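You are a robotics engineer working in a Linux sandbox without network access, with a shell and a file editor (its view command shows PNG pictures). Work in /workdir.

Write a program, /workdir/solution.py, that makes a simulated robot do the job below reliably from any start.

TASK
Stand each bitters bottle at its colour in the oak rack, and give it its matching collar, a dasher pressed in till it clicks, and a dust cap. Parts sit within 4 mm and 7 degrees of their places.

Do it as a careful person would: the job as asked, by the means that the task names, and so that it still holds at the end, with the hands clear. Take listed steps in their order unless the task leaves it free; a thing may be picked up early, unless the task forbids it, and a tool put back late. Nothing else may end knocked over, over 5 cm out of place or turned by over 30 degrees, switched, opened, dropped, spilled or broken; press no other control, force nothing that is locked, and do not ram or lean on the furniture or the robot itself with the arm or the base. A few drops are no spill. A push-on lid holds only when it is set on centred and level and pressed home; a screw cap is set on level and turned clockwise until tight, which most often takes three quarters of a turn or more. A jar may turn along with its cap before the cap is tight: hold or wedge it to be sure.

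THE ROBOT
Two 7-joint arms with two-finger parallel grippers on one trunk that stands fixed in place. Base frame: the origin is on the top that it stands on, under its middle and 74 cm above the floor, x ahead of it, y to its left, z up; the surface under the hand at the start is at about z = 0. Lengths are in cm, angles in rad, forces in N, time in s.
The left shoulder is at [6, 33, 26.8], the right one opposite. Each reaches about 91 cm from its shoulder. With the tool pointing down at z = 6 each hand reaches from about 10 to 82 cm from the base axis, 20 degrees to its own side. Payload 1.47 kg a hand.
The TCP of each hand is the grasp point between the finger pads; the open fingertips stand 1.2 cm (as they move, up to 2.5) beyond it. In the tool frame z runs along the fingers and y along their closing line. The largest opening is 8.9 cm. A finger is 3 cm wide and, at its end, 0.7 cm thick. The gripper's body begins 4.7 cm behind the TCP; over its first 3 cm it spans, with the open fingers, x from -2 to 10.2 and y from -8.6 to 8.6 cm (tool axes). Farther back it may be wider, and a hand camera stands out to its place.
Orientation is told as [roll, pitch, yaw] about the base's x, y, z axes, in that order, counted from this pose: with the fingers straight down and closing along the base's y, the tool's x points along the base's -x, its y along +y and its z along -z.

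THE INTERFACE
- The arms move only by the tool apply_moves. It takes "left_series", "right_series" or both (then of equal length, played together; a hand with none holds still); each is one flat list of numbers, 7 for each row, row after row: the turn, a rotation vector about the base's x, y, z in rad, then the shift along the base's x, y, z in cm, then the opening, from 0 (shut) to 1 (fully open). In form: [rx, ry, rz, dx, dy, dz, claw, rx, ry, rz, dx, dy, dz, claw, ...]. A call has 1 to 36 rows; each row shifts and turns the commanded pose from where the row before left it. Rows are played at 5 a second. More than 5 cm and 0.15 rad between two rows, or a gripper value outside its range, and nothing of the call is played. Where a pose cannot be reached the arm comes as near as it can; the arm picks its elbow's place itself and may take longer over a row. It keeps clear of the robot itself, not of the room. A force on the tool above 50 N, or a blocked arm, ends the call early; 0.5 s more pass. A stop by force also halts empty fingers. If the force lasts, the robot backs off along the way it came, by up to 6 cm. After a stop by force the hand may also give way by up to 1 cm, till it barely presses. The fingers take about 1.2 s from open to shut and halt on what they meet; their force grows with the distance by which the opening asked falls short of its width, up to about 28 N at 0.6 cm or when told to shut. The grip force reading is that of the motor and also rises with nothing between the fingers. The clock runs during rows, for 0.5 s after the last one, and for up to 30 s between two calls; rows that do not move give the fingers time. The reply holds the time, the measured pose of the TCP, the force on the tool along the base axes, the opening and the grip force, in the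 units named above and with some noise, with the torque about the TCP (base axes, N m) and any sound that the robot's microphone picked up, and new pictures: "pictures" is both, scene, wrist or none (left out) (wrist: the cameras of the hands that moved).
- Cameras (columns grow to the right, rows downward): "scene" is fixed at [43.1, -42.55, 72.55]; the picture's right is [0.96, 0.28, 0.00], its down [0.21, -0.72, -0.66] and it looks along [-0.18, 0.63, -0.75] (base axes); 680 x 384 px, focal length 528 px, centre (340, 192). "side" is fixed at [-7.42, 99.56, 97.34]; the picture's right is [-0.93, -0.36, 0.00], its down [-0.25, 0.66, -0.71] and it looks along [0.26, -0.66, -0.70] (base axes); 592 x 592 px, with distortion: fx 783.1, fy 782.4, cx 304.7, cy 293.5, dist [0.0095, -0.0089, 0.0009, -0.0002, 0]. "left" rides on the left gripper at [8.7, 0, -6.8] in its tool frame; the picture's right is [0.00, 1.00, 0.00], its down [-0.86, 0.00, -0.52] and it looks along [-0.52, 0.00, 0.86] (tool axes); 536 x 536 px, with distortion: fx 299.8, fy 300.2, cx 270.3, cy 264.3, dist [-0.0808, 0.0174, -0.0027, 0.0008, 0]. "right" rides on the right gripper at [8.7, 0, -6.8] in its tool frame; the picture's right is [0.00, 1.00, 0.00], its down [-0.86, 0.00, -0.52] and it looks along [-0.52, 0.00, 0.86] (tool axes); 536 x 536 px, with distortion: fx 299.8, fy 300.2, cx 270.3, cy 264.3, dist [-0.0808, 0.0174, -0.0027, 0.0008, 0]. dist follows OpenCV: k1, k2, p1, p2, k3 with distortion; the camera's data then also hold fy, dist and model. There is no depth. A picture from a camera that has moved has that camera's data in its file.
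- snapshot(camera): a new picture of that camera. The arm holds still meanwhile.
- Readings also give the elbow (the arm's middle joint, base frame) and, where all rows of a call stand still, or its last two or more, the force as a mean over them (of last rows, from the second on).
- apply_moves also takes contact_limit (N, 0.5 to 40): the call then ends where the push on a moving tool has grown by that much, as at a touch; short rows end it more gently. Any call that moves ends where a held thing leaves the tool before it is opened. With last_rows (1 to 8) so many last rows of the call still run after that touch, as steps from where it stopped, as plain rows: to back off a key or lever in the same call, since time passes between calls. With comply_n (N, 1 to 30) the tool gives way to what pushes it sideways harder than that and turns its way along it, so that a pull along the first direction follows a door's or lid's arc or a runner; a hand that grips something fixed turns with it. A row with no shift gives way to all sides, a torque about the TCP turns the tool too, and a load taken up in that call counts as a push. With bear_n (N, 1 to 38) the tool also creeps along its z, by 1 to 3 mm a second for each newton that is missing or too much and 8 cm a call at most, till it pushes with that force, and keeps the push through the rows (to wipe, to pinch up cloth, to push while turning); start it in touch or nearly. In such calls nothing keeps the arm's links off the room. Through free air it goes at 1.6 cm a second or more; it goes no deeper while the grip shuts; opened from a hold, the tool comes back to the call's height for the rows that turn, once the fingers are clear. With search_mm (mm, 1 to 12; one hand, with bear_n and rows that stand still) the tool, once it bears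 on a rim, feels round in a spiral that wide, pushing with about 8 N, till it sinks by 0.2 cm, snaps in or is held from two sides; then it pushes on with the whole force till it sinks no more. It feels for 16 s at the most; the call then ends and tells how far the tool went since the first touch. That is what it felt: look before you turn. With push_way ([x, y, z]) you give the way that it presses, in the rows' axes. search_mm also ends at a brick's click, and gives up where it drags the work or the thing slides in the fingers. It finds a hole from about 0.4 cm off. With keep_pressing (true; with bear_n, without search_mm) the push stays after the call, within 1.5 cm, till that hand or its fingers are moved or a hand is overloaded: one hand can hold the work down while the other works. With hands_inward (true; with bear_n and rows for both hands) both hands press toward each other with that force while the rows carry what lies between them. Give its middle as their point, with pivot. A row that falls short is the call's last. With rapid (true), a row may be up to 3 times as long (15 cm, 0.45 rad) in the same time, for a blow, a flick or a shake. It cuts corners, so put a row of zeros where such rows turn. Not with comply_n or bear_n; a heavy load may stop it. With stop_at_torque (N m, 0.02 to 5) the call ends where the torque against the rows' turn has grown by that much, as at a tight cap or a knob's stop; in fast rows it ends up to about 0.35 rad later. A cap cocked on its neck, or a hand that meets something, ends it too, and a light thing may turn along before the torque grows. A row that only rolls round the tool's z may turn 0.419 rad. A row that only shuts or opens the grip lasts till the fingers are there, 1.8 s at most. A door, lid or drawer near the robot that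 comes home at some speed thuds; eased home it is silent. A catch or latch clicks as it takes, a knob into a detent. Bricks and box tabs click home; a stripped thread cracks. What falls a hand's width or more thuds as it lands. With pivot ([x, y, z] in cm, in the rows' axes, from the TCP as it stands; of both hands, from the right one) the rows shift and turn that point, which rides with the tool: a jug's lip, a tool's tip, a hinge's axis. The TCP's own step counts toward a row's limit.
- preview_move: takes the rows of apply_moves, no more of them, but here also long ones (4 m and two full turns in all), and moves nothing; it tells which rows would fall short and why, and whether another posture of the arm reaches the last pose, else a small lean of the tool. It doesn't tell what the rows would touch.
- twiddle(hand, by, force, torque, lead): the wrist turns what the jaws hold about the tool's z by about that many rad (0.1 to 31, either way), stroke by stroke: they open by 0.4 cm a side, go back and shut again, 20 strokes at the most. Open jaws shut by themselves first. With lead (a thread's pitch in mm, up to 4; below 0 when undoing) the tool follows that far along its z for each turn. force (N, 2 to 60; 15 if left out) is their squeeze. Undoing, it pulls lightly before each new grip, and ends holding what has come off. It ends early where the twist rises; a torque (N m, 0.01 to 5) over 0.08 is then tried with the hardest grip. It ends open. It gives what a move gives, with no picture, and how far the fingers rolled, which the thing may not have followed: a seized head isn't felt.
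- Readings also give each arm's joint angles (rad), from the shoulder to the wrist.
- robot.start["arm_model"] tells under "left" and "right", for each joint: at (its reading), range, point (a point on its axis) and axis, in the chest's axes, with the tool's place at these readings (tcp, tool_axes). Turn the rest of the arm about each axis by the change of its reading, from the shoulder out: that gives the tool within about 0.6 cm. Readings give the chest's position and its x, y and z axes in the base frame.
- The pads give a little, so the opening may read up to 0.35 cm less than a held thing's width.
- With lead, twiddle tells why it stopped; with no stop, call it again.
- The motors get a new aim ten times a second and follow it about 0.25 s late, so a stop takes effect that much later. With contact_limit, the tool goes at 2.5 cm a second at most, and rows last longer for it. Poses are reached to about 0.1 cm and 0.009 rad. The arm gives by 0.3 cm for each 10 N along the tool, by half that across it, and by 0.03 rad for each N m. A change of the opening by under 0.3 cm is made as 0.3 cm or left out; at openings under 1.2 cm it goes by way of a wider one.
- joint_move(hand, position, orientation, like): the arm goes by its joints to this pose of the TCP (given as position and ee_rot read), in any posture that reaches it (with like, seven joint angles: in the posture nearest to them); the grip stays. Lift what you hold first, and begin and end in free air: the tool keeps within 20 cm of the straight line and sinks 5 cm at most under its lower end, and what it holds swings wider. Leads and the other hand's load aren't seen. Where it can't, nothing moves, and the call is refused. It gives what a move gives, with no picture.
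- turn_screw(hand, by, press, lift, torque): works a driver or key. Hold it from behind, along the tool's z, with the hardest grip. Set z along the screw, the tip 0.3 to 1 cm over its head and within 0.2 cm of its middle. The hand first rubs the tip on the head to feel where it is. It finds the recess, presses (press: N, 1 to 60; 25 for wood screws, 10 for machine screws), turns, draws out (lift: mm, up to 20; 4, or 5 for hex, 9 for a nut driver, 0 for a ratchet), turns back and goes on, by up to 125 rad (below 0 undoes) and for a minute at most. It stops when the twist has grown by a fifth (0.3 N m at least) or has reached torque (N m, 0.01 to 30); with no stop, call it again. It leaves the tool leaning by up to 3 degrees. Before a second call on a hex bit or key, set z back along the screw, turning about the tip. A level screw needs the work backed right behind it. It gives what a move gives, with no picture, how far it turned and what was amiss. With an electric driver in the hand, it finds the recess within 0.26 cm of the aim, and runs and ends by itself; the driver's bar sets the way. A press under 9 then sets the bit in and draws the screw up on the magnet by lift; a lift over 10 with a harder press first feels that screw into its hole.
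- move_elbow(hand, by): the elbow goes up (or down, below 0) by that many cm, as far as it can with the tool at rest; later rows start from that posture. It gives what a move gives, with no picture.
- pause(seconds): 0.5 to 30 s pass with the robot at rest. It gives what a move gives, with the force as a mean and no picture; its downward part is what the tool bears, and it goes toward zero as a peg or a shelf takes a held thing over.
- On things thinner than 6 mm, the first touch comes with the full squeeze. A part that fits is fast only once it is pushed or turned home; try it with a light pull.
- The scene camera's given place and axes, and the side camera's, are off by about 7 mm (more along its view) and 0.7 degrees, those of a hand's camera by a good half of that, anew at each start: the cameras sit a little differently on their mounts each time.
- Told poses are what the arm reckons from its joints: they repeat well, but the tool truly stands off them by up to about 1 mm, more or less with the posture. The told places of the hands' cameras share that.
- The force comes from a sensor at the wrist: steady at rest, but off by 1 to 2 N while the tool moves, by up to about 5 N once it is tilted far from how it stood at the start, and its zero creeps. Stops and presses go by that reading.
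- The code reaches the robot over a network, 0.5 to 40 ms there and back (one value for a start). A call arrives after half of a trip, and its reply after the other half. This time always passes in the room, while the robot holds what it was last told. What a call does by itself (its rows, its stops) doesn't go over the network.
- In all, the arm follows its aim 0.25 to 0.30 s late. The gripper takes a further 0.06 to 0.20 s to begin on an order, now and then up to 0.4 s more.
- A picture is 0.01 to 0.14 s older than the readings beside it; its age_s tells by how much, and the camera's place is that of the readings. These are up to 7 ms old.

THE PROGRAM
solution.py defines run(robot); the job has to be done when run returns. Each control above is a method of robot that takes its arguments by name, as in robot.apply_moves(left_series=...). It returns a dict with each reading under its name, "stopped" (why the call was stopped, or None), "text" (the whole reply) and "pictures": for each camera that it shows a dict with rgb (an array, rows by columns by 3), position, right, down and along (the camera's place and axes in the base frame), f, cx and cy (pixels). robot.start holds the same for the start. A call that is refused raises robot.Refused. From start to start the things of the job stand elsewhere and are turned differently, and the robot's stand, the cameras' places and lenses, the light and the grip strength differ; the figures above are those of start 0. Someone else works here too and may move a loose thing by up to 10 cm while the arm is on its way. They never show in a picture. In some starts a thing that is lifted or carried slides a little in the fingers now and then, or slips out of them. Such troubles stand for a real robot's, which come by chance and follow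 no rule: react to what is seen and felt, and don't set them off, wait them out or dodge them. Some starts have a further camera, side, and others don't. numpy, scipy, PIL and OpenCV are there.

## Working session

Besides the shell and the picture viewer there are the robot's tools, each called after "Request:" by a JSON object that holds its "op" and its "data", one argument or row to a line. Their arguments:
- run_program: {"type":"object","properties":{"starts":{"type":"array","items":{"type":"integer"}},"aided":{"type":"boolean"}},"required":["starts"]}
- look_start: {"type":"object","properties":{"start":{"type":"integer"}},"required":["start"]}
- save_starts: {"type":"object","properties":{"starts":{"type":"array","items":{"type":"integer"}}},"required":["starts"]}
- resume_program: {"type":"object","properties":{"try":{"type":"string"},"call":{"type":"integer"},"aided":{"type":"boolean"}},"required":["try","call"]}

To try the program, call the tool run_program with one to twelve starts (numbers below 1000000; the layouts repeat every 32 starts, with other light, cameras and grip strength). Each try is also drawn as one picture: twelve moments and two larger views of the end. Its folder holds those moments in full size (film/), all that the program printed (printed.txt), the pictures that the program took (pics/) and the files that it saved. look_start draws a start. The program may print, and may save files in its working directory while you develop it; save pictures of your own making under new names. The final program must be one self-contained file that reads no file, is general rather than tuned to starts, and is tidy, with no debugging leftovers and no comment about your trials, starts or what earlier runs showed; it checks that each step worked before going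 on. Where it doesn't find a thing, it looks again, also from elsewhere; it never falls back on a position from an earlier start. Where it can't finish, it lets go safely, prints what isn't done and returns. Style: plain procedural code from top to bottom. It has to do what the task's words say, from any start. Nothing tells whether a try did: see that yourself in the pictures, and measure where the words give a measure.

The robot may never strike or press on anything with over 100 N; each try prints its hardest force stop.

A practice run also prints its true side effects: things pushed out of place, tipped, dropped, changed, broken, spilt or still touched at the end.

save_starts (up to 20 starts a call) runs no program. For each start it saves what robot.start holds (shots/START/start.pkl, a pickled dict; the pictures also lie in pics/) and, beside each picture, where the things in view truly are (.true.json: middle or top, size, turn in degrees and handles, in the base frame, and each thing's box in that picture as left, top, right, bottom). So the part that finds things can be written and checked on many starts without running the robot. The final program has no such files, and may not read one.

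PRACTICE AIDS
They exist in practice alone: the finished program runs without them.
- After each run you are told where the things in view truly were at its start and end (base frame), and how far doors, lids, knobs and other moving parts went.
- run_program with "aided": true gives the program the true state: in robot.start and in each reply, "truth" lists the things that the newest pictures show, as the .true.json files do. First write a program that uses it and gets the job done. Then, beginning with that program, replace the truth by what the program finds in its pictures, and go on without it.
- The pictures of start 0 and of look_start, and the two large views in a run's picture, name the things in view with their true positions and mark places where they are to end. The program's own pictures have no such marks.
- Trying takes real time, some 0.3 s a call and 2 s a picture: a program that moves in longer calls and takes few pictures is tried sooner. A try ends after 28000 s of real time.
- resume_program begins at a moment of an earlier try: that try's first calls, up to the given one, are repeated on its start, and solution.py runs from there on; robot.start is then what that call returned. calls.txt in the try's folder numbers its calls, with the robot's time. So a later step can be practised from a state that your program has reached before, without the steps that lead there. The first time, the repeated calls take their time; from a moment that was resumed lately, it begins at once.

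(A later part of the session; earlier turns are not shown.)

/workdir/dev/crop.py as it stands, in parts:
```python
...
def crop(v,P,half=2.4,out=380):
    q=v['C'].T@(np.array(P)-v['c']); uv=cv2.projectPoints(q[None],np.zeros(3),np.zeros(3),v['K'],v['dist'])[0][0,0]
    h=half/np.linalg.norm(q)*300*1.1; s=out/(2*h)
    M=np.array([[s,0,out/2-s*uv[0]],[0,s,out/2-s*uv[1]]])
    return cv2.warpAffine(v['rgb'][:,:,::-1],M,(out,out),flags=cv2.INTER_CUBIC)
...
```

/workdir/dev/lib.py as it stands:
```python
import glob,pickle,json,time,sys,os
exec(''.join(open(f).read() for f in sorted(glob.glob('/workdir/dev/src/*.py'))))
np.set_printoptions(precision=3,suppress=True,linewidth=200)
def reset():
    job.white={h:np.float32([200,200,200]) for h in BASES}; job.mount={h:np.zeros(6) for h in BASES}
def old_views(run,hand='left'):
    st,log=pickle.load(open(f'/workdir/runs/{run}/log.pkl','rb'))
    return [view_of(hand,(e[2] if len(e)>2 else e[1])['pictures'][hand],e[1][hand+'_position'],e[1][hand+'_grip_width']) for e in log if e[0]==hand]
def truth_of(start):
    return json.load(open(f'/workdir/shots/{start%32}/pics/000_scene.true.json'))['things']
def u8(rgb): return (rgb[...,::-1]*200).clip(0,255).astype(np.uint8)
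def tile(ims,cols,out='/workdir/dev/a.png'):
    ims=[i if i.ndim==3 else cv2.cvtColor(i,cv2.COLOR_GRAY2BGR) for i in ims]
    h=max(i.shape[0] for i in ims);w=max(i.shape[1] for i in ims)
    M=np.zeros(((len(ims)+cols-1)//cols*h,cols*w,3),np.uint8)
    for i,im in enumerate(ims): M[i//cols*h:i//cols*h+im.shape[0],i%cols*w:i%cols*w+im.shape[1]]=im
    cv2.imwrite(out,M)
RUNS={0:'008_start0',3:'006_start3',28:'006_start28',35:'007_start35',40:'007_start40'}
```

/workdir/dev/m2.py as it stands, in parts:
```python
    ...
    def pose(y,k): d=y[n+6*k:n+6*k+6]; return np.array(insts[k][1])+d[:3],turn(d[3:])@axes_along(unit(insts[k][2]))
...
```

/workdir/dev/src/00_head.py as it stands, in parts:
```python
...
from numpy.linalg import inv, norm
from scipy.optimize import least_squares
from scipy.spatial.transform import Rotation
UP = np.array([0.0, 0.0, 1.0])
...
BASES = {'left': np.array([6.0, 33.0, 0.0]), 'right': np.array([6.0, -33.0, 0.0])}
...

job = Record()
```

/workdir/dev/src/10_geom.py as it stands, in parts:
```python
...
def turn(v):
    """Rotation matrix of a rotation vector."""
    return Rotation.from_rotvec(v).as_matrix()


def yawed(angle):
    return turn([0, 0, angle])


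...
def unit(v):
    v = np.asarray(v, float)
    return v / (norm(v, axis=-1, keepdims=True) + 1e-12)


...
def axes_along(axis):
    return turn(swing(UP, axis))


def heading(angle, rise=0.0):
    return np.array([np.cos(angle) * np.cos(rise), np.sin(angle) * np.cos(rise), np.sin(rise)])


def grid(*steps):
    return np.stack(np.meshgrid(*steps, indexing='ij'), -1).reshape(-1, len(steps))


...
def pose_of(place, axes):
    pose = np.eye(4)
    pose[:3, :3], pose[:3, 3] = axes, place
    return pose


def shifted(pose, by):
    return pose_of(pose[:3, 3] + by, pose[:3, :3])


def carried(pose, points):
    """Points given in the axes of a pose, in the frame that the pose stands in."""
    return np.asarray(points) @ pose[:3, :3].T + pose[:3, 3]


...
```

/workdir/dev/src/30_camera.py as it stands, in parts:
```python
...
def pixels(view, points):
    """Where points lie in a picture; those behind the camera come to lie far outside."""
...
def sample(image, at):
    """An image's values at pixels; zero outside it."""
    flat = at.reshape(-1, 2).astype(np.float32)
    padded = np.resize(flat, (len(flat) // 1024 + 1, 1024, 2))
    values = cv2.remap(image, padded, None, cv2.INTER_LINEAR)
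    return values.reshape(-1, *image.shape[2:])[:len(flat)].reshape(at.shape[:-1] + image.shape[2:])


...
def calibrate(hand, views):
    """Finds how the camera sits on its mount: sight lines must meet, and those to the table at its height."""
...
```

View /workdir/dev/a.png

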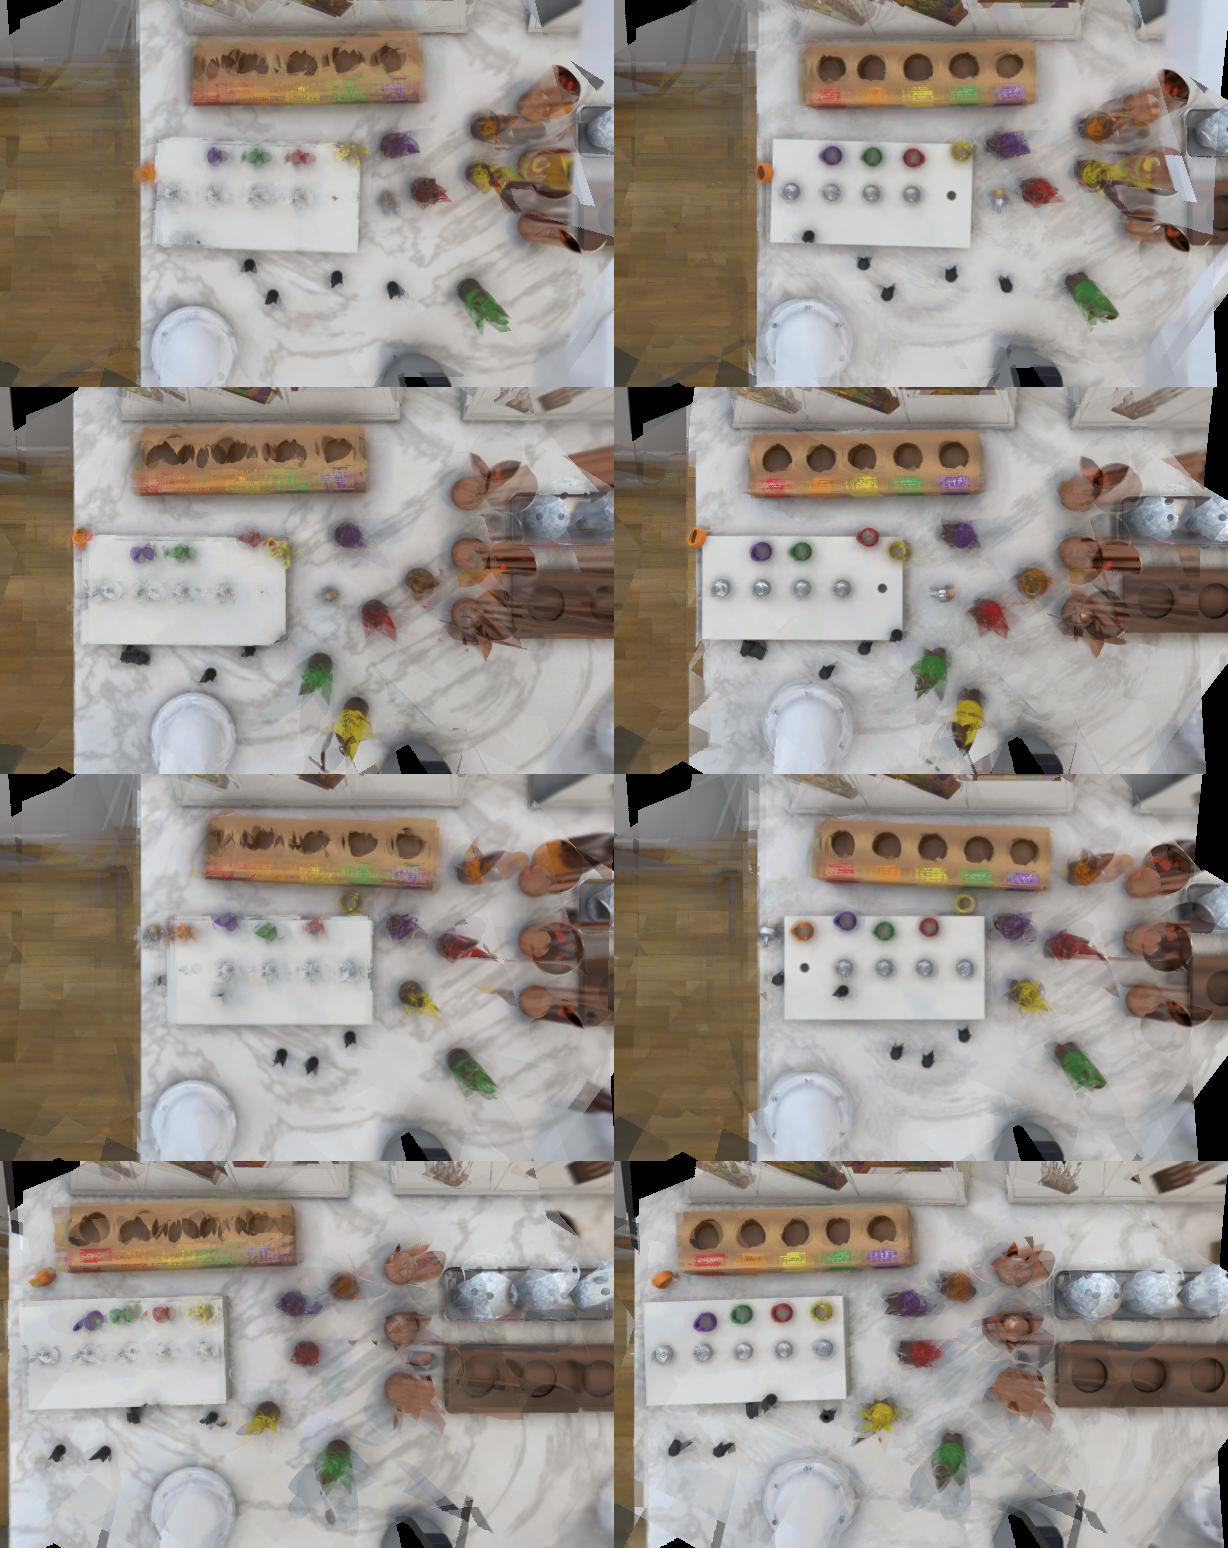

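```bash
cd /workdir; python3 - <<'EOF'
p='dev/src/00_head.py'
s=open(p).read()
s=s.replace('''job = Record()
''','''# Colours: hue and its tolerance in degrees, then the ranges of saturation and of brightness (white is 1).
COLOURS = ('red', 'orange', 'yellow', 'green', 'purple')
TONES = {'red': (2, 10, 0.45, 2, 0.45, 9), 'orange': (27, 9, 0.56, 2, 0.66, 9), 'yellow': (52, 11, 0.42, 2, 0.45, 9),
         'green': (120, 28, 0.25, 2, 0.25, 9), 'purple': (270, 22, 0.25, 2, 0.25, 9),
         'black': (0, 999, -1, 0.24, -1, 0.45), 'cork': (31, 11, 0.22, 0.62, 0.45, 9),
         'copper': (15, 11, 0.3, 2, 0.15, 9), 'oak': (28, 8, 0.3, 0.56, 0.62, 9), 'pale': (0, 999, -1, 0.15, 0.8, 9)}

# Round things by the corners of their section (radius, height). The letters tell what a picture shows there:
# r a rim at the corner, w an outline of the wall up to the next corner, p the thing's colour on that wall.
SECTIONS = {
    'bottle': [(0, 0, ''), (2, 0, 'w'), (2, 2.65, 'rwp'), (2, 6.15, 'rw'), (2, 6.9, ''), (1.7, 7.45, ''),
               (0.96, 7.85, 'w'), (0.96, 10.4, 'r'), (0.7, 10.4, 'r'), (0.6, 8, ''), (0, 8, '')],
    'collar': [(1.12, 0, 'rp'), (1.45, 0, 'rwp'), (1.45, 1.3, 'rp'), (1.12, 1.3, 'r')],
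    'dasher': [(0, -1.18, 'p'), (0.48, -1.18, 'rwp'), (0.56, -0.6, 'wp'), (0.56, 0, ''), (1.3, 0, 'rw'),
               (1.3, 0.95, 'r'), (0.29, 0.95, 'w'), (0.29, 2.4, ''), (0.15, 2.65, 'r'), (0, 2.65, '')],
    'cap': [(0.45, 0, 'p'), (0.85, 0, 'rwp'), (0.85, 2.05, 'r'), (0.68, 2.2, 'rp'), (0, 2.2, ''), (0, 1.9, ''),
            (0.45, 1.9, '')],
    'cup': [(0, 0, ''), (2.9, 0, 'rwp'), (4.0, 11.5, 'r'), (0, 11.5, '')]}
# The rises of the axis at which they can come to rest.
RESTS = {'bottle': (np.pi / 2, 0), 'collar': (np.pi / 2, 0, 0.7), 'dasher': (0, 0.6, -0.6),
         'cap': (np.pi / 2, 0, -np.pi / 2), 'cup': (np.pi / 2,)}

# The rack and the board that the dashers stand in, with the middles of their holes and labels.
BLOCKS = {'rack': np.array([34, 8.5, 3.4]), 'board': np.array([30, 15.5, 1.8])}
RACK_HOLES = np.array([[6.6 * k, 0.87, 3.4] for k in range(-2, 3)])
RACK_LABELS = np.array([[6.6 * k, -2.9, 3.4] for k in range(-2, 3)])
BOARD_HOLES = np.array([[6.0 * k, 0, 1.8] for k in range(-2, 3)])

FAR = 3.0  # gaps are reckoned up to this
CELL = 0.25  # of the maps of the table
MAP_X, MAP_Y = np.arange(0, 58, CELL), np.arange(-28, 68, CELL)

job = Record()
''')
open(p,'w').write(s)
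EOF
cat > dev/src/35_shapes.py <<'EOF'
# ---------------------------------------------------------------- shapes


def circle(radius, middle, count):
    """Points round a level circle, with their directions."""
    angles = np.arange(count) * 2 * np.pi / count
    outward = np.c_[np.cos(angles), np.sin(angles), 0 * angles]
    return np.c_[middle + radius * outward, np.cross(UP, outward)]


def stroke(start, end, count):
    """Points along a straight edge, with their directions."""
    step = np.subtract(end, start)
    return np.c_[start + np.outer((np.arange(count) + 0.5) / count, step), np.tile(unit(step), (count, 1))]


def rectangle(middle, size):
    corners = middle + np.array([[1, 1, 0], [-1, 1, 0], [-1, -1, 0], [1, -1, 0]]) * [size[0] / 2, size[1] / 2, 0]
    return np.vstack([stroke(a, b, int(1.5 * norm(b - a)) + 1) for a, b in zip(corners, np.roll(corners, 1, 0))])


def round_shape(section):
    corners = np.array([row[:2] for row in section], float)
    sides = list(zip(corners, np.roll(corners, -1, 0), [row[2] for row in section]))
    solid = np.zeros((800, 320), np.uint8)
    cv2.fillPoly(solid, [np.round((corners + [0, 5]) * 40).astype(np.int32)], 1)
    gap = (cv2.distanceTransform(1 - solid, cv2.DIST_L2, 5) - cv2.distanceTransform(solid, cv2.DIST_L2, 5)) / 40
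    rims = [circle(a[0], a[1] * UP, int(8 + 14 * min(a[0], 2))) for a, _, marks in sides if 'r' in marks]
    paint = [circle(r, z * UP, 14)[:, :3] for a, b, marks in sides if 'p' in marks
             for r, z in (0.7 * a + 0.3 * b, 0.3 * a + 0.7 * b)]
    return Record(corners=corners, nearness=np.maximum(FAR - gap, 0), edges=np.vstack(rims), paint=np.vstack(paint),
                  walls=[(a, b) for a, b, marks in sides if 'w' in marks],
                  middle=(corners[:, 1].min() + corners[:, 1].max()) / 2 * UP)


def block_shape(kind):
    size = BLOCKS[kind]
    edges = [rectangle(size[2] * UP, size)]
    if kind == 'rack':
        edges += [circle(2.22, hole, 30) for hole in RACK_HOLES] + [rectangle(at, (4.4, 1.8)) for at in RACK_LABELS]
    return Record(edges=np.vstack(edges), paint=np.zeros((0, 3)), walls=[], middle=size[2] / 2 * UP)


SHAPES = {**{kind: round_shape(rows) for kind, rows in SECTIONS.items()}, **{kind: block_shape(kind) for kind in BLOCKS}}


def thing_at(kind, tone, pose, floor=0.0):
    """A thing of the room. What there is of it below the height floor is hidden."""
    return Record(kind=kind, tone=tone, pose=pose, floor=floor, score=0.0)


def middle(thing):
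    return carried(thing.pose, SHAPES[thing.kind].middle)


def own_gap(kind, local):
    """How far points, given in a shape's axes, are from it; below zero inside."""
    if kind in BLOCKS:
        beyond = abs(local - SHAPES[kind].middle) - BLOCKS[kind] / 2
        return norm(np.maximum(beyond, 0), axis=-1) + np.minimum(beyond.max(-1), 0)
    at = np.stack([np.hypot(local[..., 0], local[..., 1]), local[..., 2] + 5], -1)
    return FAR - sample(SHAPES[kind].nearness, 40 * at)


def gap_to(thing, points):
    return own_gap(thing.kind, carried(inv(thing.pose), points))


def depth_of(kind, rise):
    """How far a round thing reaches below its origin when its axis rises by this angle."""
    return (SHAPES[kind].corners @ [np.cos(rise), -np.sin(rise)]).max()


def outline(thing, view):
    """What a view should show of a thing: edge points, their directions, and points that bear its colour."""
    shape, eye = SHAPES[thing.kind], carried(inv(thing.pose), view.camera[:3, 3])
    edges = [shape.edges]
    for (r0, z0), (r1, z1) in shape.walls:
        share = (r0 + (r1 - r0) / (z1 - z0) * (eye[2] - z0)) / (np.hypot(eye[0], eye[1]) + 1e-9)
        for side in (-1, 1) if abs(share) < 0.95 else ():
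            out = heading(np.arctan2(eye[1], eye[0]) + side * np.arccos(share))
            edges.append(stroke(r0 * out + z0 * UP, r1 * out + z1 * UP, int(3 + 2.5 * abs(z1 - z0))))

    def in_sight(points):
        rays = points[:, None] + unit(eye - points)[:, None] * np.geomspace(0.1, 8, 16)[:, None]
        return (own_gap(thing.kind, rays).min(1) > -0.06) & (carried(thing.pose, points)[:, 2] > thing.floor - 0.1)

    edges = np.vstack(edges)
    edges, paint = edges[in_sight(edges[:, :3])], shape.paint[in_sight(shape.paint)]
    return carried(thing.pose, edges[:, :3]), edges[:, 3:] @ thing.pose[:3, :3].T, carried(thing.pose, paint)


EOF
cat > dev/src/40_match.py <<'EOF'
# ---------------------------------------------------------------- matching shapes to pictures


def toned(rgb, tone):
    """How much each pixel has of a colour, from 0 to 1."""
    hue, tolerance, dull, vivid, dark, bright = TONES[tone]
    h, s, v = cv2.split(cv2.cvtColor(rgb, cv2.COLOR_RGB2HSV))
    inside = [(tolerance - abs((h - hue + 180) % 360 - 180)) / 6, (s - dull) / 0.12, (vivid - s) / 0.12,
              (v - dark) / 0.15, (bright - v) / 0.15]
    return (np.min(inside, axis=0) + 0.5).clip(0, 1)


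def grain(rgb, faint):
    """The direction of edges as cosine and sine of twice their angle, fading out for edges below faint."""
    smooth = cv2.GaussianBlur(rgb, (0, 0), 0.7)
    dx, dy = cv2.Sobel(smooth, -1, 1, 0, scale=1 / 8), cv2.Sobel(smooth, -1, 0, 1, scale=1 / 8)
    xx, yy, xy = (dx * dx).mean(2), (dy * dy).mean(2), (dx * dy).mean(2)
    return np.dstack([yy - xx, -2 * xy]) / (xx + yy + faint ** 2)[..., None]


def layer(view, name):
    """A view's map of edges, of how busy it is, or of a colour; made once."""
    if name not in view.maps:
        if name == 'edges':
            view.maps[name] = grain(view.rgb, 0.025)
        elif name == 'busy':
            view.maps[name] = cv2.GaussianBlur(norm(grain(view.rgb, 0.05), axis=2), (0, 0), 3)
        else:
            view.maps[name] = toned(view.rgb, name)
    return view.maps[name]


def doubled(way):
    x, y = np.moveaxis(unit(way), -1, 0)
    return np.stack([x * x - y * y, 2 * x * y], -1)


def showing(views, spot, count):
    """The nearest views that have a spot in sight."""
    around = spot + grid([-0.7, 0.7], [-0.7, 0.7], [0])
    good = [view for view in views if sample(view.clear, pixels(view, around)).mean() > 0.7]
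    return sorted(good, key=lambda view: norm(view.camera[:3, 3] - spot))[:count]


def agreement(thing, views, shifts=np.zeros((1, 2))):
    """How well the views show a thing, from 0 to 1, for each of some level shifts of it."""
    def moved(view, points):
        at = pixels(view, points)
        return at + np.einsum('mk,knd->mnd', shifts, pixels(view, points + np.eye(3)[:2, None]) - at)

    scores = []
    for view in views:
        points, ways, paint = outline(thing, view)
        at, spots = moved(view, points), moved(view, paint)
        along = doubled(pixels(view, points + 0.02 * ways) - pixels(view, points))
        seen, bare = sample(view.clear, at), sample(view.clear, spots)
        score = ((sample(layer(view, 'edges'), at) * along).sum(2) * seen).sum(1) / (seen.sum(1) + 3)
        if len(paint) > 3:
            colour = (sample(layer(view, thing.tone), spots) * bare).sum(1) / (bare.sum(1) + 0.5)
            weight = 0.25 if thing.kind == 'dasher' else 0.5
            score = (1 - weight) * score + weight * colour
        scores.append(score)
    best = np.sort(scores, axis=0)[len(scores) // 3:]
    return best.mean(0) if len(scores) else np.zeros(len(shifts))


def refine(thing, views, give, axes=np.eye(3), reaches=(0.3, 0.2, 0.12, 0.08, 0.08)):
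    """Draws a thing's outline onto the edges in the views. It gives about so much along and about these axes."""
    start, centre, change = thing.pose, middle(thing), np.zeros(6)
    for reach in reaches:
        normal, pull = np.diag(1 / np.square(give)), -change / np.square(give)
        for view in views:
            points, ways, _ = outline(thing, view)
            at = pixels(view, points)
            across = unit(pixels(view, points + 0.02 * ways) - at) @ [[0, 1], [-1, 0]]
            span = max(1.5, reach * view.focal[0] / norm(view.camera[:3, 3] - centre))
            steps = np.arange(-int(4 * span) - 4, int(4 * span) + 5) / 4
            probes = at[:, None] + across[:, None] * steps[:, None]
            colours = sample(view.rgb, probes)
            contrast, steps = norm(colours[:, 8:] - colours[:, :-8], axis=2), steps[4:-4]
            peak = np.argmax(contrast * np.exp(-0.4 * (steps / span) ** 2), axis=1)
            good = (peak > 0) & (peak < len(steps) - 1) & (sample(view.clear, probes).min(1) > 0.5)
            trust = good * np.minimum(contrast.max(1) / 0.25, 1) ** 2 / (1 + (2.5 * steps[peak] / span) ** 2)
            moves = [way + 0 * points for way in axes.T] + [np.cross(way, points - centre) for way in axes.T]
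            slopes = np.array([((pixels(view, points + 0.01 * move) - at) * across).sum(1) * 100 for move in moves])
            normal += 0.3 * (slopes * trust) @ slopes.T
            pull += 0.3 * (slopes * trust) @ steps[peak]
        change += np.linalg.solve(normal, pull)
        spin = turn(axes @ change[3:])
        thing.pose = pose_of(centre + axes @ change[:3] + spin @ (start[:3, 3] - centre), spin @ start[:3, :3])
    thing.score = float(agreement(thing, views)[0])
    return thing


def slide(thing, views, reach, step=0.2):
    """Moves a thing level to where the views show it best."""
    steps = np.arange(-round(reach / step), round(reach / step) + 1) * step
    shifts = grid(steps, steps)
    scores = agreement(thing, views, shifts)
    thing.pose, thing.score = shifted(thing.pose, [*shifts[np.argmax(scores)], 0]), float(scores.max())
    return thing


def upright(thing):
    return abs(thing.pose[2, 2]) > 0.98


def sharpen(thing, views):
    """Refines a thing at rest: one that stands can only shift, one that lies can also turn and rock."""
    return refine(thing, views, STANDING if upright(thing) else LYING)


def supports(spot, margin):
    """The heights of what a thing near this spot may rest on."""
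    gaps = {kind: gap_to(job.blocks[kind], np.array([spot[0], spot[1], 0.9])) for kind in job.blocks}
    return [BLOCKS[kind][2] for kind in gaps if gaps[kind] < margin] + [0.0] * bool(min(gaps.values()) > -0.85)


def settle(kind, tone, spot, views, reach):
    """The way of resting near a spot in which the views show a thing best."""
    views, trials = showing(views, spot, 6), []
    for rise in RESTS[kind]:
        count = 1 if abs(rise) > 1.5 else 8 if (kind, rise) in (('collar', 0), ('cap', 0)) else 16
        for floor in supports(spot, 0.6):
            for bearing in np.arange(count) * np.pi / 8:
                axes = axes_along(heading(bearing, rise))
                x, y, _ = spot - axes @ SHAPES[kind].middle
                trial = thing_at(kind, tone, pose_of([x, y, floor + depth_of(kind, rise)], axes), floor)
                trials.append(slide(trial, views, reach))
        if count == 1 and max(trial.score for trial in trials) > 0.75:
            break
    best = sorted(trials, key=lambda trial: -trial.score)[:3]
    return max((sharpen(trial, views) for trial in best), key=lambda trial: trial.score)


EOF
python3 - <<'EOF'
p='/workdir/dev/src/00_head.py'
s=open(p).read()
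s=s.replace('''FAR = 3.0''','''# How much a pose may give when it is fitted to pictures: along x, y, z and about them.
STANDING = (1, 1, 0.01, 1e-4, 1e-4, 1e-4)
LYING = (1, 1, 0.1, 0.1, 0.1, 0.3)
FLAT = (1, 1, 0.01, 1e-4, 1e-4, 0.1)

FAR = 3.0''')
open(p,'w').write(s)
EOF
cat > dev/src/45_find.py <<'EOF'
# ---------------------------------------------------------------- finding things on the table


def overhead(views, name, z):
    """A map of the level z, by x and y: the median of what the views show there."""
    points = grid(MAP_X, MAP_Y, [z]).reshape(len(MAP_X), len(MAP_Y), 3)
    layers, count = [], 0
    for view in views:
        at = pixels(view, points)
        seen = sample(view.clear, at)[..., None] > 0.9
        values = sample(view.rgb if name == 'rgb' else layer(view, name), at)
        layers.append(np.where(seen, values.reshape(*seen.shape[:2], -1), np.float32(99)))
        count = count + seen
    ranked = np.sort(layers, axis=0)
    low, high = (np.take_along_axis(ranked, rank[None], 0)[0] for rank in (np.maximum(count - 1, 0) // 2, count // 2))
    return np.where(count > 0, (low + high) / 2, np.float32(0)).squeeze()


def find_block(kind, views):
    """The rack or the board, by its edges and the colour of its top, at any turn."""
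    size, edges = BLOCKS[kind], SHAPES[kind].edges
    picture = overhead(views, 'rgb', size[2])
    layers = np.dstack([cv2.GaussianBlur(grain(picture, 0.012), (0, 0), 0.7),
                        toned(picture, 'oak' if kind == 'rack' else 'pale')])
    rim = int(size[0] * 0.6 / CELL)
    layers = cv2.copyMakeBorder(layers, rim, rim, rim, rim, cv2.BORDER_CONSTANT)
    top, best = grid(np.arange(-0.46, 0.47, 0.02), np.arange(-0.4, 0.41, 0.05), [1]) * size, (-1,)
    for bearing in np.arange(0, 2 * np.pi if kind == 'rack' else np.pi, 0.03):
        axes, pattern = yawed(bearing), np.zeros((2 * rim + 1, 2 * rim + 1, 3), np.float32)
        rows, columns = np.round((edges[:, :3] @ axes.T)[:, :2] / CELL + rim).astype(int).T
        pattern[rows, columns, :2] = doubled((edges[:, 3:] @ axes.T)[:, 1::-1]) / len(edges)
        rows, columns = np.round((top @ axes.T)[:, :2] / CELL + rim).astype(int).T
        pattern[rows, columns, 2] = 0.5 / len(top)
        _, score, _, (column, row) = cv2.minMaxLoc(cv2.matchTemplate(layers, pattern, cv2.TM_CCORR))
        best = max(best, (score, MAP_X[row], MAP_Y[column], bearing))
    return refine(thing_at(kind, 'oak', pose_of([best[1], best[2], 0], yawed(best[3]))), views, FLAT)


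def rack_colours(views):
    """The number of the rack's hole for each colour, read from the labels."""
    patch = grid(np.arange(-1.8, 1.9, 0.3), [-0.6, 0, 0.6], [0])
    labels = carried(job.blocks['rack'].pose, RACK_LABELS[:, None] + patch)
    votes = [sum((sample(layer(view, colour), pixels(view, labels)) * sample(view.clear, pixels(view, labels))).mean(1)
                 for view in views) for colour in COLOURS]
    return dict(zip(COLOURS, linear_sum_assignment(votes, maximize=True)[1]))


def peaks(views, name, heights, blur, known, count):
    """The spots where the views agree most on a colour or on being busy, away from known things."""
    maps = np.array([cv2.GaussianBlur(overhead(views, name, z), (0, 0), blur / CELL) for z in heights])
    points = np.moveaxis(grid(MAP_X, MAP_Y, heights).reshape(len(MAP_X), len(MAP_Y), -1, 3), 2, 0)
    maps[norm((points - BASES['left'])[..., :2], axis=-1) < 6.5] = 0
    for thing in known:
        maps[gap_to(thing, points) < 0.3] = 0
    spots = []
    while len(spots) < count and maps.max() > 0.12:
        spots.append(points[np.unravel_index(np.argmax(maps), maps.shape)])
        maps[norm((points - spots[-1])[..., :2], axis=-1) < 2.6 * blur + 0.4] = 0
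    return spots


def overlaps(thing, others):
    core = carried(thing.pose, 0.7 * SHAPES[thing.kind].edges[:, :3] + 0.3 * SHAPES[thing.kind].middle)
    return any((gap_to(other, core) < 0).mean() > 0.2 or norm(middle(other) - middle(thing)) < 1.2 for other in others)


def find_loose(kind, tone, count, views, known):
    """Up to count things of one kind and colour that are not among the known ones."""
    name, heights, blur, reach, least = SEARCHES[kind]
    found = []
    for spot in peaks(views, name or tone, heights, blur, known, 2 * count + 3):
        if not any(gap_to(other, spot) < 0 for other in found if other.score > SURE):
            found.append(settle(kind, tone, spot, views, reach))
        kept = []
        for thing in sorted(found, key=lambda thing: -thing.score):
            if thing.score > least and not overlaps(thing, known + kept):
                kept.append(thing)
        found = kept[:count]
        if len(found) == count and found[-1].score > SURE:
            break
    return found


def find_standing_dashers(views):
    found = []
    for hole in carried(job.blocks['board'].pose, BOARD_HOLES):
        near = showing(views, hole + UP, 5)
        dasher = thing_at('dasher', 'cork', pose_of(hole, np.eye(3)), hole[2])
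        found.append(sharpen(slide(dasher, near, 0.4), near))
    return [dasher for dasher in found if dasher.score > 0.33]


EOF
python3 - <<'EOF'
p='/workdir/dev/src/00_head.py'
s=open(p).read()
s=s.replace('import least_squares','import least_squares, linear_sum_assignment')
s=s.replace('''FAR = 3.0''','''# How a kind is looked for: by what (None is its colour), at which heights, how broad a patch, how far round
# the patch, and the least agreement with the pictures that counts. From SURE on there is no doubt.
SEARCHES = {'bottle': (None, (2.5, 4.4), 1.0, 1.8, 0.4), 'collar': (None, (1.0, 2.8, 4.4), 0.7, 1.2, 0.4),
            'dasher': ('busy', (1.3, 3.1), 0.6, 1.0, 0.3), 'cap': (None, (1.0, 2.8, 4.4), 0.35, 1.0, 0.6),
            'cup': (None, (4.0,), 1.8, 2.4, 0.3)}
SURE = 0.62

FAR = 3.0''')
open(p,'w').write(s)
EOF
cat >> dev/lib.py <<'EOF'
def draw(view,things,scale=1,crop=None,size=300):
    if crop is not None:
        c=pixels(view,crop[0]); s=size/2/(crop[1]*300/norm(view.camera[:3,3]-crop[0])); o=size/2-s*c; sz=(size,size)
    else: s=scale; o=np.zeros(2); sz=(int(536*s),)*2
    im=cv2.warpAffine(u8(view.rgb),np.array([[s,0,o[0]],[0,s,o[1]]]),sz,flags=cv2.INTER_CUBIC)
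    for t in things:
        for a in pixels(view,outline(t,view)[0])*s+o: cv2.circle(im,(int(round(a[0])),int(round(a[1]))),0 if crop is None else 1,(255,255,0),-1)
    return im
def vs_truth(t,T):
    c=middle(t); m=[x for x in T if t.kind in x['name'].split()[-1] and (t.tone not in COLOURS or t.tone in x['name'])]
    s=f'{t.kind:6s} {t.tone:6s} {c.round(2)} tilt {np.degrees(np.arccos(t.pose[2,2].clip(-1,1))):.0f} sc {t.score:.2f}'
    if m:
        x=min(m,key=lambda x:norm(c-x['centre'])); e=c-x['centre']; s+=f" err {e.round(2)} T{x['tilt']}"+(' BAD' if norm(e)>.3 else '')
    return s
EOF
cat > dev/t3.py <<'EOF'
exec(open('/workdir/dev/lib.py').read())
ims=[]
for s in map(int,sys.argv[1:]):
    reset(); V=old_views(RUNS[s])[:10 if s==0 else 9]; calibrate('left',V); T=truth_of(s); print(s)
    t0=time.time(); job.blocks={k:find_block(k,V) for k in BLOCKS}; known=list(job.blocks.values()); print(rack_colours(V),time.time()-t0)
    for kind,tone,n in [('bottle',c,1) for c in COLOURS]+[('cup','copper',3)]+[('collar',c,1) for c in COLOURS]+[('cap','black',5)]:
        known+=find_loose(kind,tone,n,V,known)
    d=find_standing_dashers(V); known+=d; print(time.time()-t0)
    if len(d)<5: known+=find_loose('dasher','cork',5-len(d),V,known)
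    print(time.time()-t0)
    for t in known: print('  ',vs_truth(t,T))
    ims+=[draw(V[k],known) for k in(2,3,5)]
tile(ims,3)
EOF
python3 dev/t3.py 0 28 40
```

```text
0
{'red': np.int64(0), 'orange': np.int64(1), 'yellow': np.int64(2), 'green': np.int64(3), 'purple': np.int64(4)} 3.6277384757995605
12.629938840866089
14.72213339805603
   rack   oak    [46.54 16.22  1.7 ] tilt 0 sc 0.81 err [0.04 0.12 0.  ] T0
   board  oak    [29.06 23.43  0.9 ] tilt 0 sc 0.79
   bottle red    [29.45 -1.33  5.2 ] tilt 0 sc 0.62 err [ 0.05 -0.03 -0.  ] T0
   bottle orange [ 38.75 -10.47   5.2 ] tilt 0 sc 0.56 err [ 0.15 -0.07 -0.  ] T0
   bottle yellow [32.08 -9.62  5.2 ] tilt 0 sc 0.67 err [ 0.08 -0.02 -0.  ] T0
   bottle green  [14.42 -8.39  5.2 ] tilt 0 sc 0.73 err [ 0.02 -0.09  0.  ] T0
   bottle purple [36.19  3.19  5.2 ] tilt 0 sc 0.61 err [0.09 0.09 0.  ] T0
   cup    copper [ 27.74 -28.16   5.75] tilt 0 sc 0.52
   cup    copper [ 45.46 -22.38   5.75] tilt 0 sc 0.48
   cup    copper [ 32.49 -19.72   5.75] tilt 0 sc 0.37
   collar red    [34.39 17.27  2.45] tilt 0 sc 0.75 err [ 0.09  0.07 -0.05] T0
   collar orange [32.15 39.54  1.5 ] tilt 49 sc 0.72 err [0.05 0.04 0.  ] T48
   collar yellow [35.28 10.04  2.45] tilt 0 sc 0.81 err [ 0.08  0.04 -0.05] T0
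   collar green  [43.48  9.99  4.79] tilt 94 sc 0.48 err [  8.98 -13.21   2.29] T0 BAD
   collar purple [34.73 29.27  2.45] tilt 0 sc 0.81 err [ 0.03  0.07 -0.05] T0
   cap    black  [16.66 11.51  1.1 ] tilt 0 sc 0.80 err [ 0.06  0.01 -0.  ] T0
   cap    black  [18.43 24.63  1.1 ] tilt 0 sc 0.80 err [ 0.03  0.03 -0.  ] T0
   cap    black  [15.09  3.21  1.1 ] tilt 0 sc 0.80 err [ 0.09  0.01 -0.  ] T0
   cap    black  [13.84 21.11  1.1 ] tilt 0 sc 0.80 err [ 0.04  0.01 -0.  ] T0
   cap    black  [2.67 1.79 0.85] tilt 90 sc 0.64 err [-12.33  -1.41  -0.25] T0 BAD
   dasher cork   [28.9  17.43  2.53] tilt 0 sc 0.57
   dasher cork   [29.1  23.42  2.53] tilt 0 sc 0.55
   dasher cork   [29.23 29.43  2.53] tilt 0 sc 0.55
   dasher cork   [29.38 35.43  2.53] tilt 0 sc 0.60
   dasher cork   [27.73  4.16  1.31] tilt 90 sc 0.47
28
{'red': np.int64(0), 'orange': np.int64(1), 'yellow': np.int64(2), 'green': np.int64(3), 'purple': np.int64(4)} 3.505289316177368
11.741078853607178
13.119519233703613
   rack   oak    [46.15 24.23  1.7 ] tilt 0 sc 0.85 err [0.05 0.03 0.  ] T0
   board  oak    [27.91 33.82  0.9 ] tilt 0 sc 0.74
   bottle red    [24.26  5.97  5.2 ] tilt 0 sc 0.69 err [-0.04 -0.03 -0.  ] T0
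   bottle orange [29.04 -0.62  5.2 ] tilt 0 sc 0.58 err [ 0.04 -0.02  0.  ] T0
   bottle yellow [9.66 8.67 5.2 ] tilt 0 sc 0.81 err [-0.04  0.07  0.  ] T0
   bottle green  [16.35 14.06  5.2 ] tilt 0 sc 0.75 err [ 0.05 -0.04 -0.  ] T0
   bottle purple [35.85  9.96  5.2 ] tilt 0 sc 0.66 err [ 0.05 -0.04 -0.  ] T0
   cup    copper [ 27.68 -26.88   5.75] tilt 0 sc 0.52
   cup    copper [ 27.45 -18.75   5.75] tilt 0 sc 0.50
   cup    copper [ 31.83 -11.97   5.75] tilt 0 sc 0.49
   collar red    [35.54 23.78  2.45] tilt 0 sc 0.76 err [ 0.04 -0.02 -0.05] T0
   collar orange [35.46 49.59  1.47] tilt 51 sc 0.65 err [ 0.06 -0.01 -0.03] T49
   collar yellow [33.53 19.39  2.45] tilt 0 sc 0.83 err [ 0.03 -0.01 -0.05] T0
   collar green  [33.4  33.79  2.45] tilt 0 sc 0.81 err [ 0.   -0.01 -0.05] T0
   collar purple [33.42 39.79  2.45] tilt 0 sc 0.81 err [ 0.02 -0.01 -0.05] T0
   cap    black  [15.13 30.42  1.1 ] tilt 0 sc 0.81 err [ 0.03  0.02 -0.  ] T0
   cap    black  [20.93 19.64  2.9 ] tilt 0 sc 0.80 err [ 0.03  0.04 -0.  ] T0
   cap    black  [18.77 24.56  1.1 ] tilt 0 sc 0.78 err [ 0.07  0.06 -0.  ] T0
   cap    black  [17.82 40.74  0.82] tilt 92 sc 0.70 err [0.12 0.14 0.02] T90
   dasher cork   [27.88 27.83  2.53] tilt 0 sc 0.62
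   dasher cork   [27.92 33.83  2.53] tilt 0 sc 0.60
   dasher cork   [27.93 39.8   2.53] tilt 0 sc 0.64
   dasher cork   [27.97 45.79  2.53] tilt 0 sc 0.59
   dasher cork   [26.95 12.95  1.29] tilt 90 sc 0.49
40
{'red': np.int64(0), 'orange': np.int64(1), 'yellow': np.int64(2), 'green': np.int64(3), 'purple': np.int64(4)} 3.5001060962677
10.103728294372559
10.103742837905884
   rack   oak    [45.97 34.58  1.69] tilt 0 sc 0.84 err [-0.03 -0.02 -0.01] T0
   board  oak    [29.6  42.49  0.89] tilt 0 sc 0.81
   bottle red    [29.29 16.14  5.2 ] tilt 0 sc 0.66 err [-0.01 -0.06 -0.  ] T0
   bottle yellow [20.17 21.94  5.2 ] tilt 0 sc 0.80 err [-0.03  0.04 -0.  ] T0
   bottle green  [14.4  11.37  5.2 ] tilt 0 sc 0.72 err [ 0.   -0.03 -0.  ] T0
   bottle purple [36.67 18.06  5.2 ] tilt 0 sc 0.67 err [-0.03 -0.04 -0.  ] T0
   cup    copper [ 26.64 -26.9    5.75] tilt 0 sc 0.49
   cup    copper [27.34 -7.5   5.75] tilt 0 sc 0.41
   cup    copper [ 27.39 -16.83   5.75] tilt 0 sc 0.40
   collar red    [35.29 36.7   2.45] tilt 0 sc 0.75 err [-0.01 -0.   -0.05] T0
   collar orange [40.29 54.82  1.38] tilt 90 sc 0.54 err [-0.01 -0.08 -0.12] T90
   collar yellow [35.5  30.71  2.45] tilt 0 sc 0.80 err [ 0.    0.01 -0.05] T0
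   collar green  [35.08 42.69  2.45] tilt 0 sc 0.78 err [-0.02 -0.01 -0.05] T0
   collar purple [33.89 48.05  2.45] tilt 0 sc 0.77 err [-0.01 -0.05 -0.05] T0
   cap    black  [22.33 38.46  2.9 ] tilt 0 sc 0.79 err [ 0.03 -0.04 -0.  ] T0
   cap    black  [19.77 30.1   1.1 ] tilt 180 sc 0.78 err [-0.03  0.   -0.  ] T180
   cap    black  [14.5  46.26  1.1 ] tilt 0 sc 0.76 err [ 0.   -0.04 -0.  ] T0
   cap    black  [14.7  53.05  1.1 ] tilt 0 sc 0.75 err [ 0.   -0.05 -0.  ] T0
   cap    black  [-0.97 47.25  0.85] tilt 90 sc 0.63 err [-15.47   0.95  -0.25] T0 BAD
   dasher cork   [30.02 30.52  2.53] tilt 0 sc 0.56
   dasher cork   [29.82 36.51  2.53] tilt 0 sc 0.54
   dasher cork   [29.62 42.47  2.53] tilt 0 sc 0.53
   dasher cork   [29.42 48.44  2.53] tilt 0 sc 0.51
   dasher cork   [29.2  54.46  2.53] tilt 0 sc 0.52
```

View /workdir/dev/a.png

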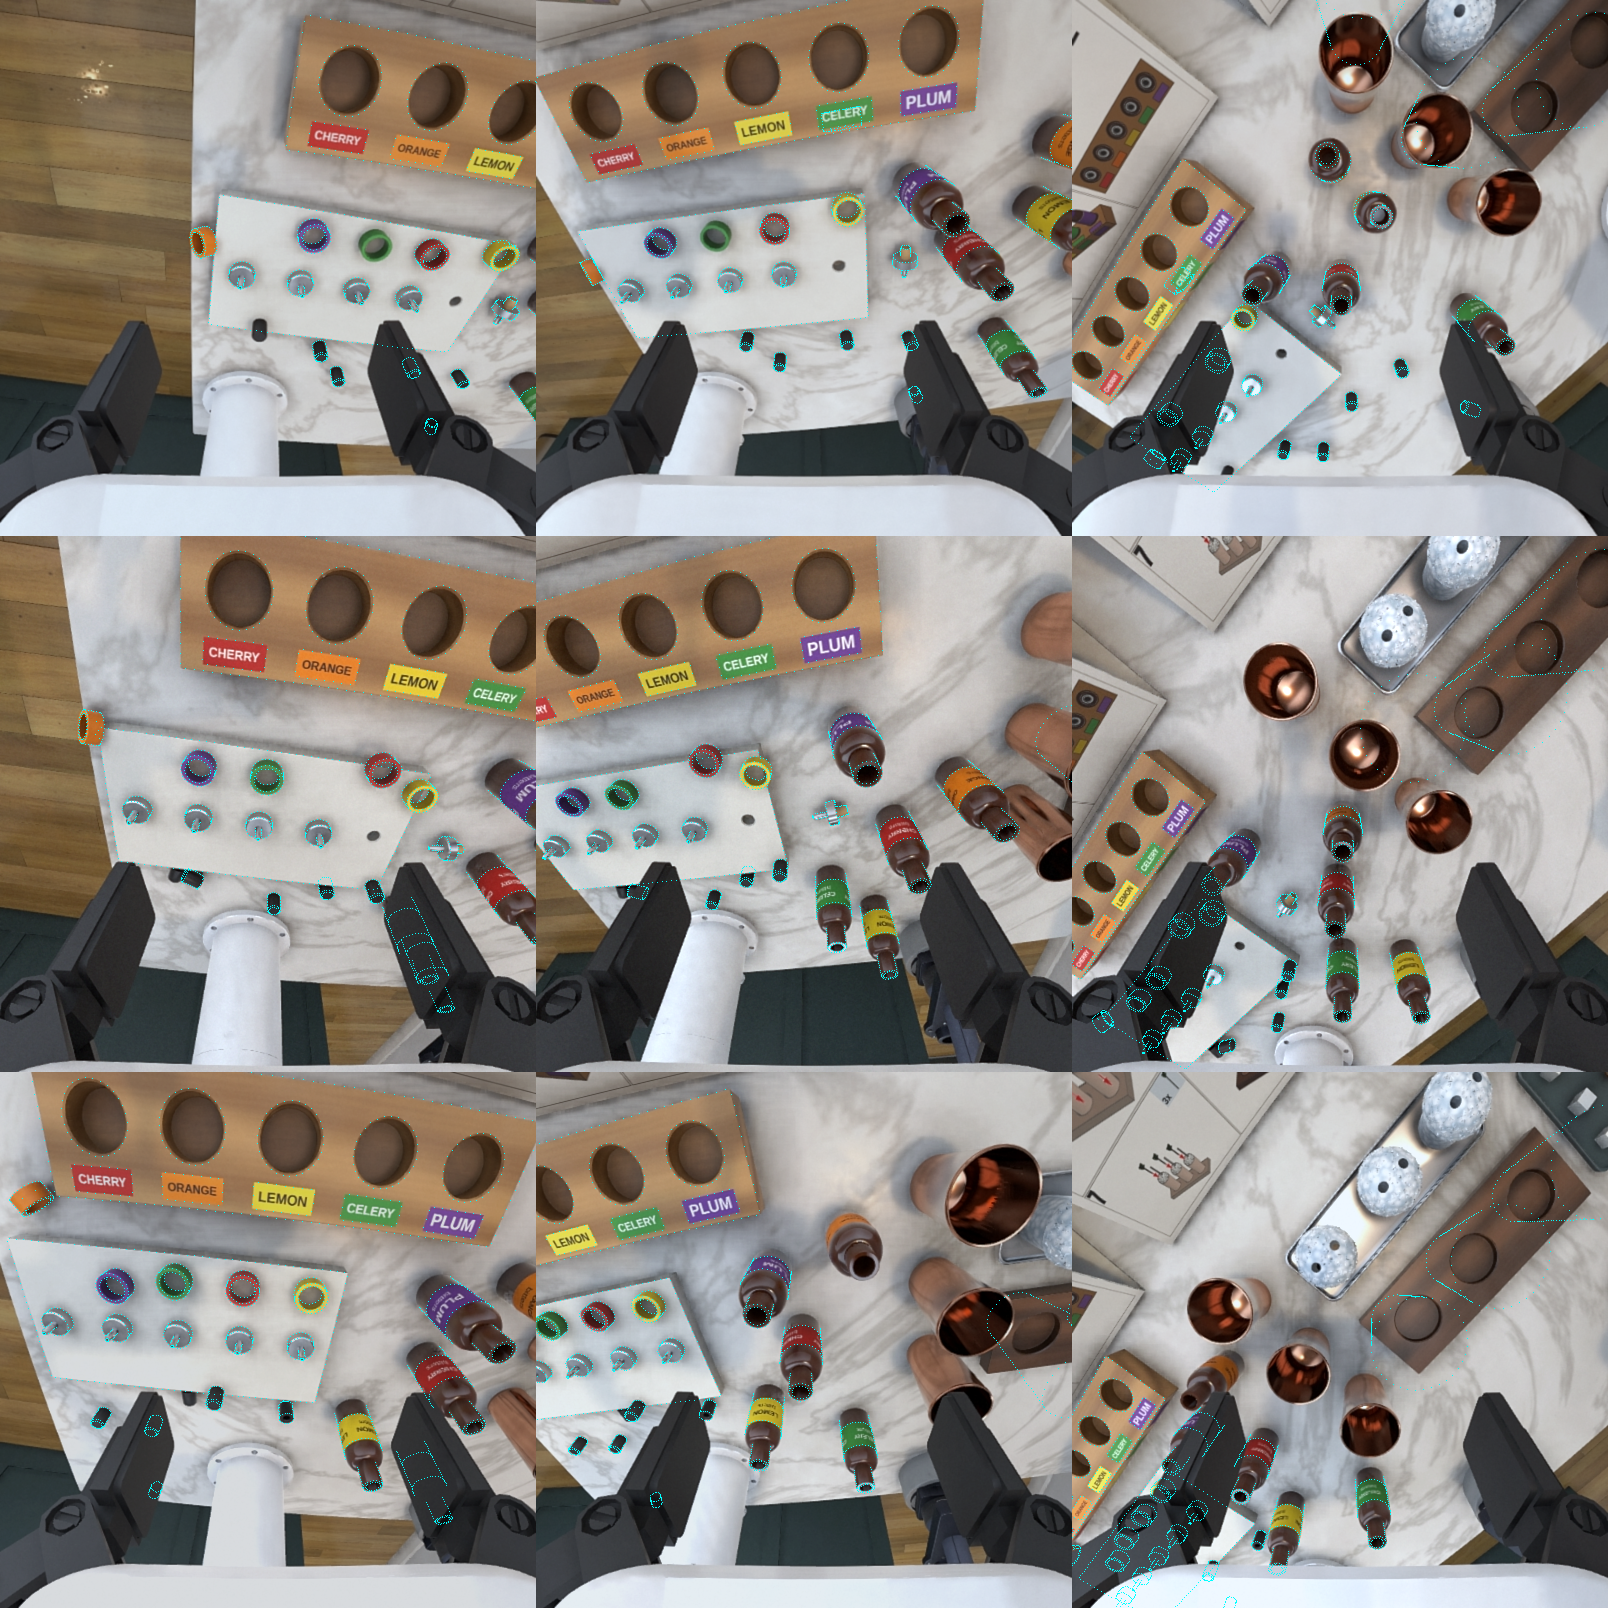

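```bash
cd /workdir; cat > dev/t4.py <<'EOF'
exec(open('/workdir/dev/lib.py').read())
reset(); V=old_views(RUNS[28])[:9]; calibrate('left',V)
# search rim circle: height, radius, position
res=[]
for guess in ([42,-9],[33,-9],[24,-9]):
    best=(0,)
    for h in np.arange(9,15,.25):
        for r in np.arange(3,4.6,.1):
            e=circle(r,np.r_[guess,h],30); sh=grid(np.arange(-3,3.1,.2),np.arange(-3,3.1,.2),[0]); sc=0
            for v in V[4:8]:
                at=pixels(v,e[:,:3]+sh[:,None]); al=doubled(pixels(v,e[:,:3]+.02*e[:,3:])-pixels(v,e[:,:3]))
                sc=sc+((sample(layer(v,'edges'),at)*al).sum(2)*sample(v.clear,at)).mean(1)
            best=max(best,(sc.max()/4,h,r,tuple(guess+sh[sc.argmax(),:2])))
    print(np.round(best[:3],2),np.round(best[3],2)); res.append(best)
    b2=(0,)
    for r in np.arange(2,4,.05):
        e=circle(r,np.r_[best[3],0],30); sc=0
        for v in V[3:8]:
            at=pixels(v,e[:,:3]); al=doubled(pixels(v,e[:,:3]+.02*e[:,3:])-at); sc+=((sample(layer(v,'edges'),at)*al).sum(1)*sample(v.clear,at)).mean()
        b2=max(b2,(sc/5,r))
    print(b2)
EOF
python3 dev/t4.py
```

```text
[0.61 9.25 3.  ] [42. -8.]
(np.float64(0.4332375714093514), np.float64(2.4999999999999982))
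[0.44 9.   3.  ] [33. -8.]
(np.float64(0.3881658250154584), np.float64(2.549999999999998))
[0.54 9.   3.  ] [24. -8.]
(np.float64(0.3063733253807357), np.float64(2.4999999999999982))
```

```bash
cd /workdir; sed -i 's/np.arange(9,15,.25)/np.arange(6,13,.2)/; s/np.arange(3,4.6,.1)/np.arange(2.4,3.6,.1)/; s/np.arange(2,4,.05)/np.arange(1.6,3.2,.05)/' dev/t4.py; python3 dev/t4.py
```

```text
[0.7 9.4 2.8] [42. -8.]
(np.float64(0.43323757140935737), np.float64(2.500000000000001))
[0.52 9.4  2.8 ] [33. -8.]
(np.float64(0.38816582501545305), np.float64(2.5500000000000007))
[0.55 9.2  3.  ] [24. -8.]
(np.float64(0.3063733253807342), np.float64(2.500000000000001))
```

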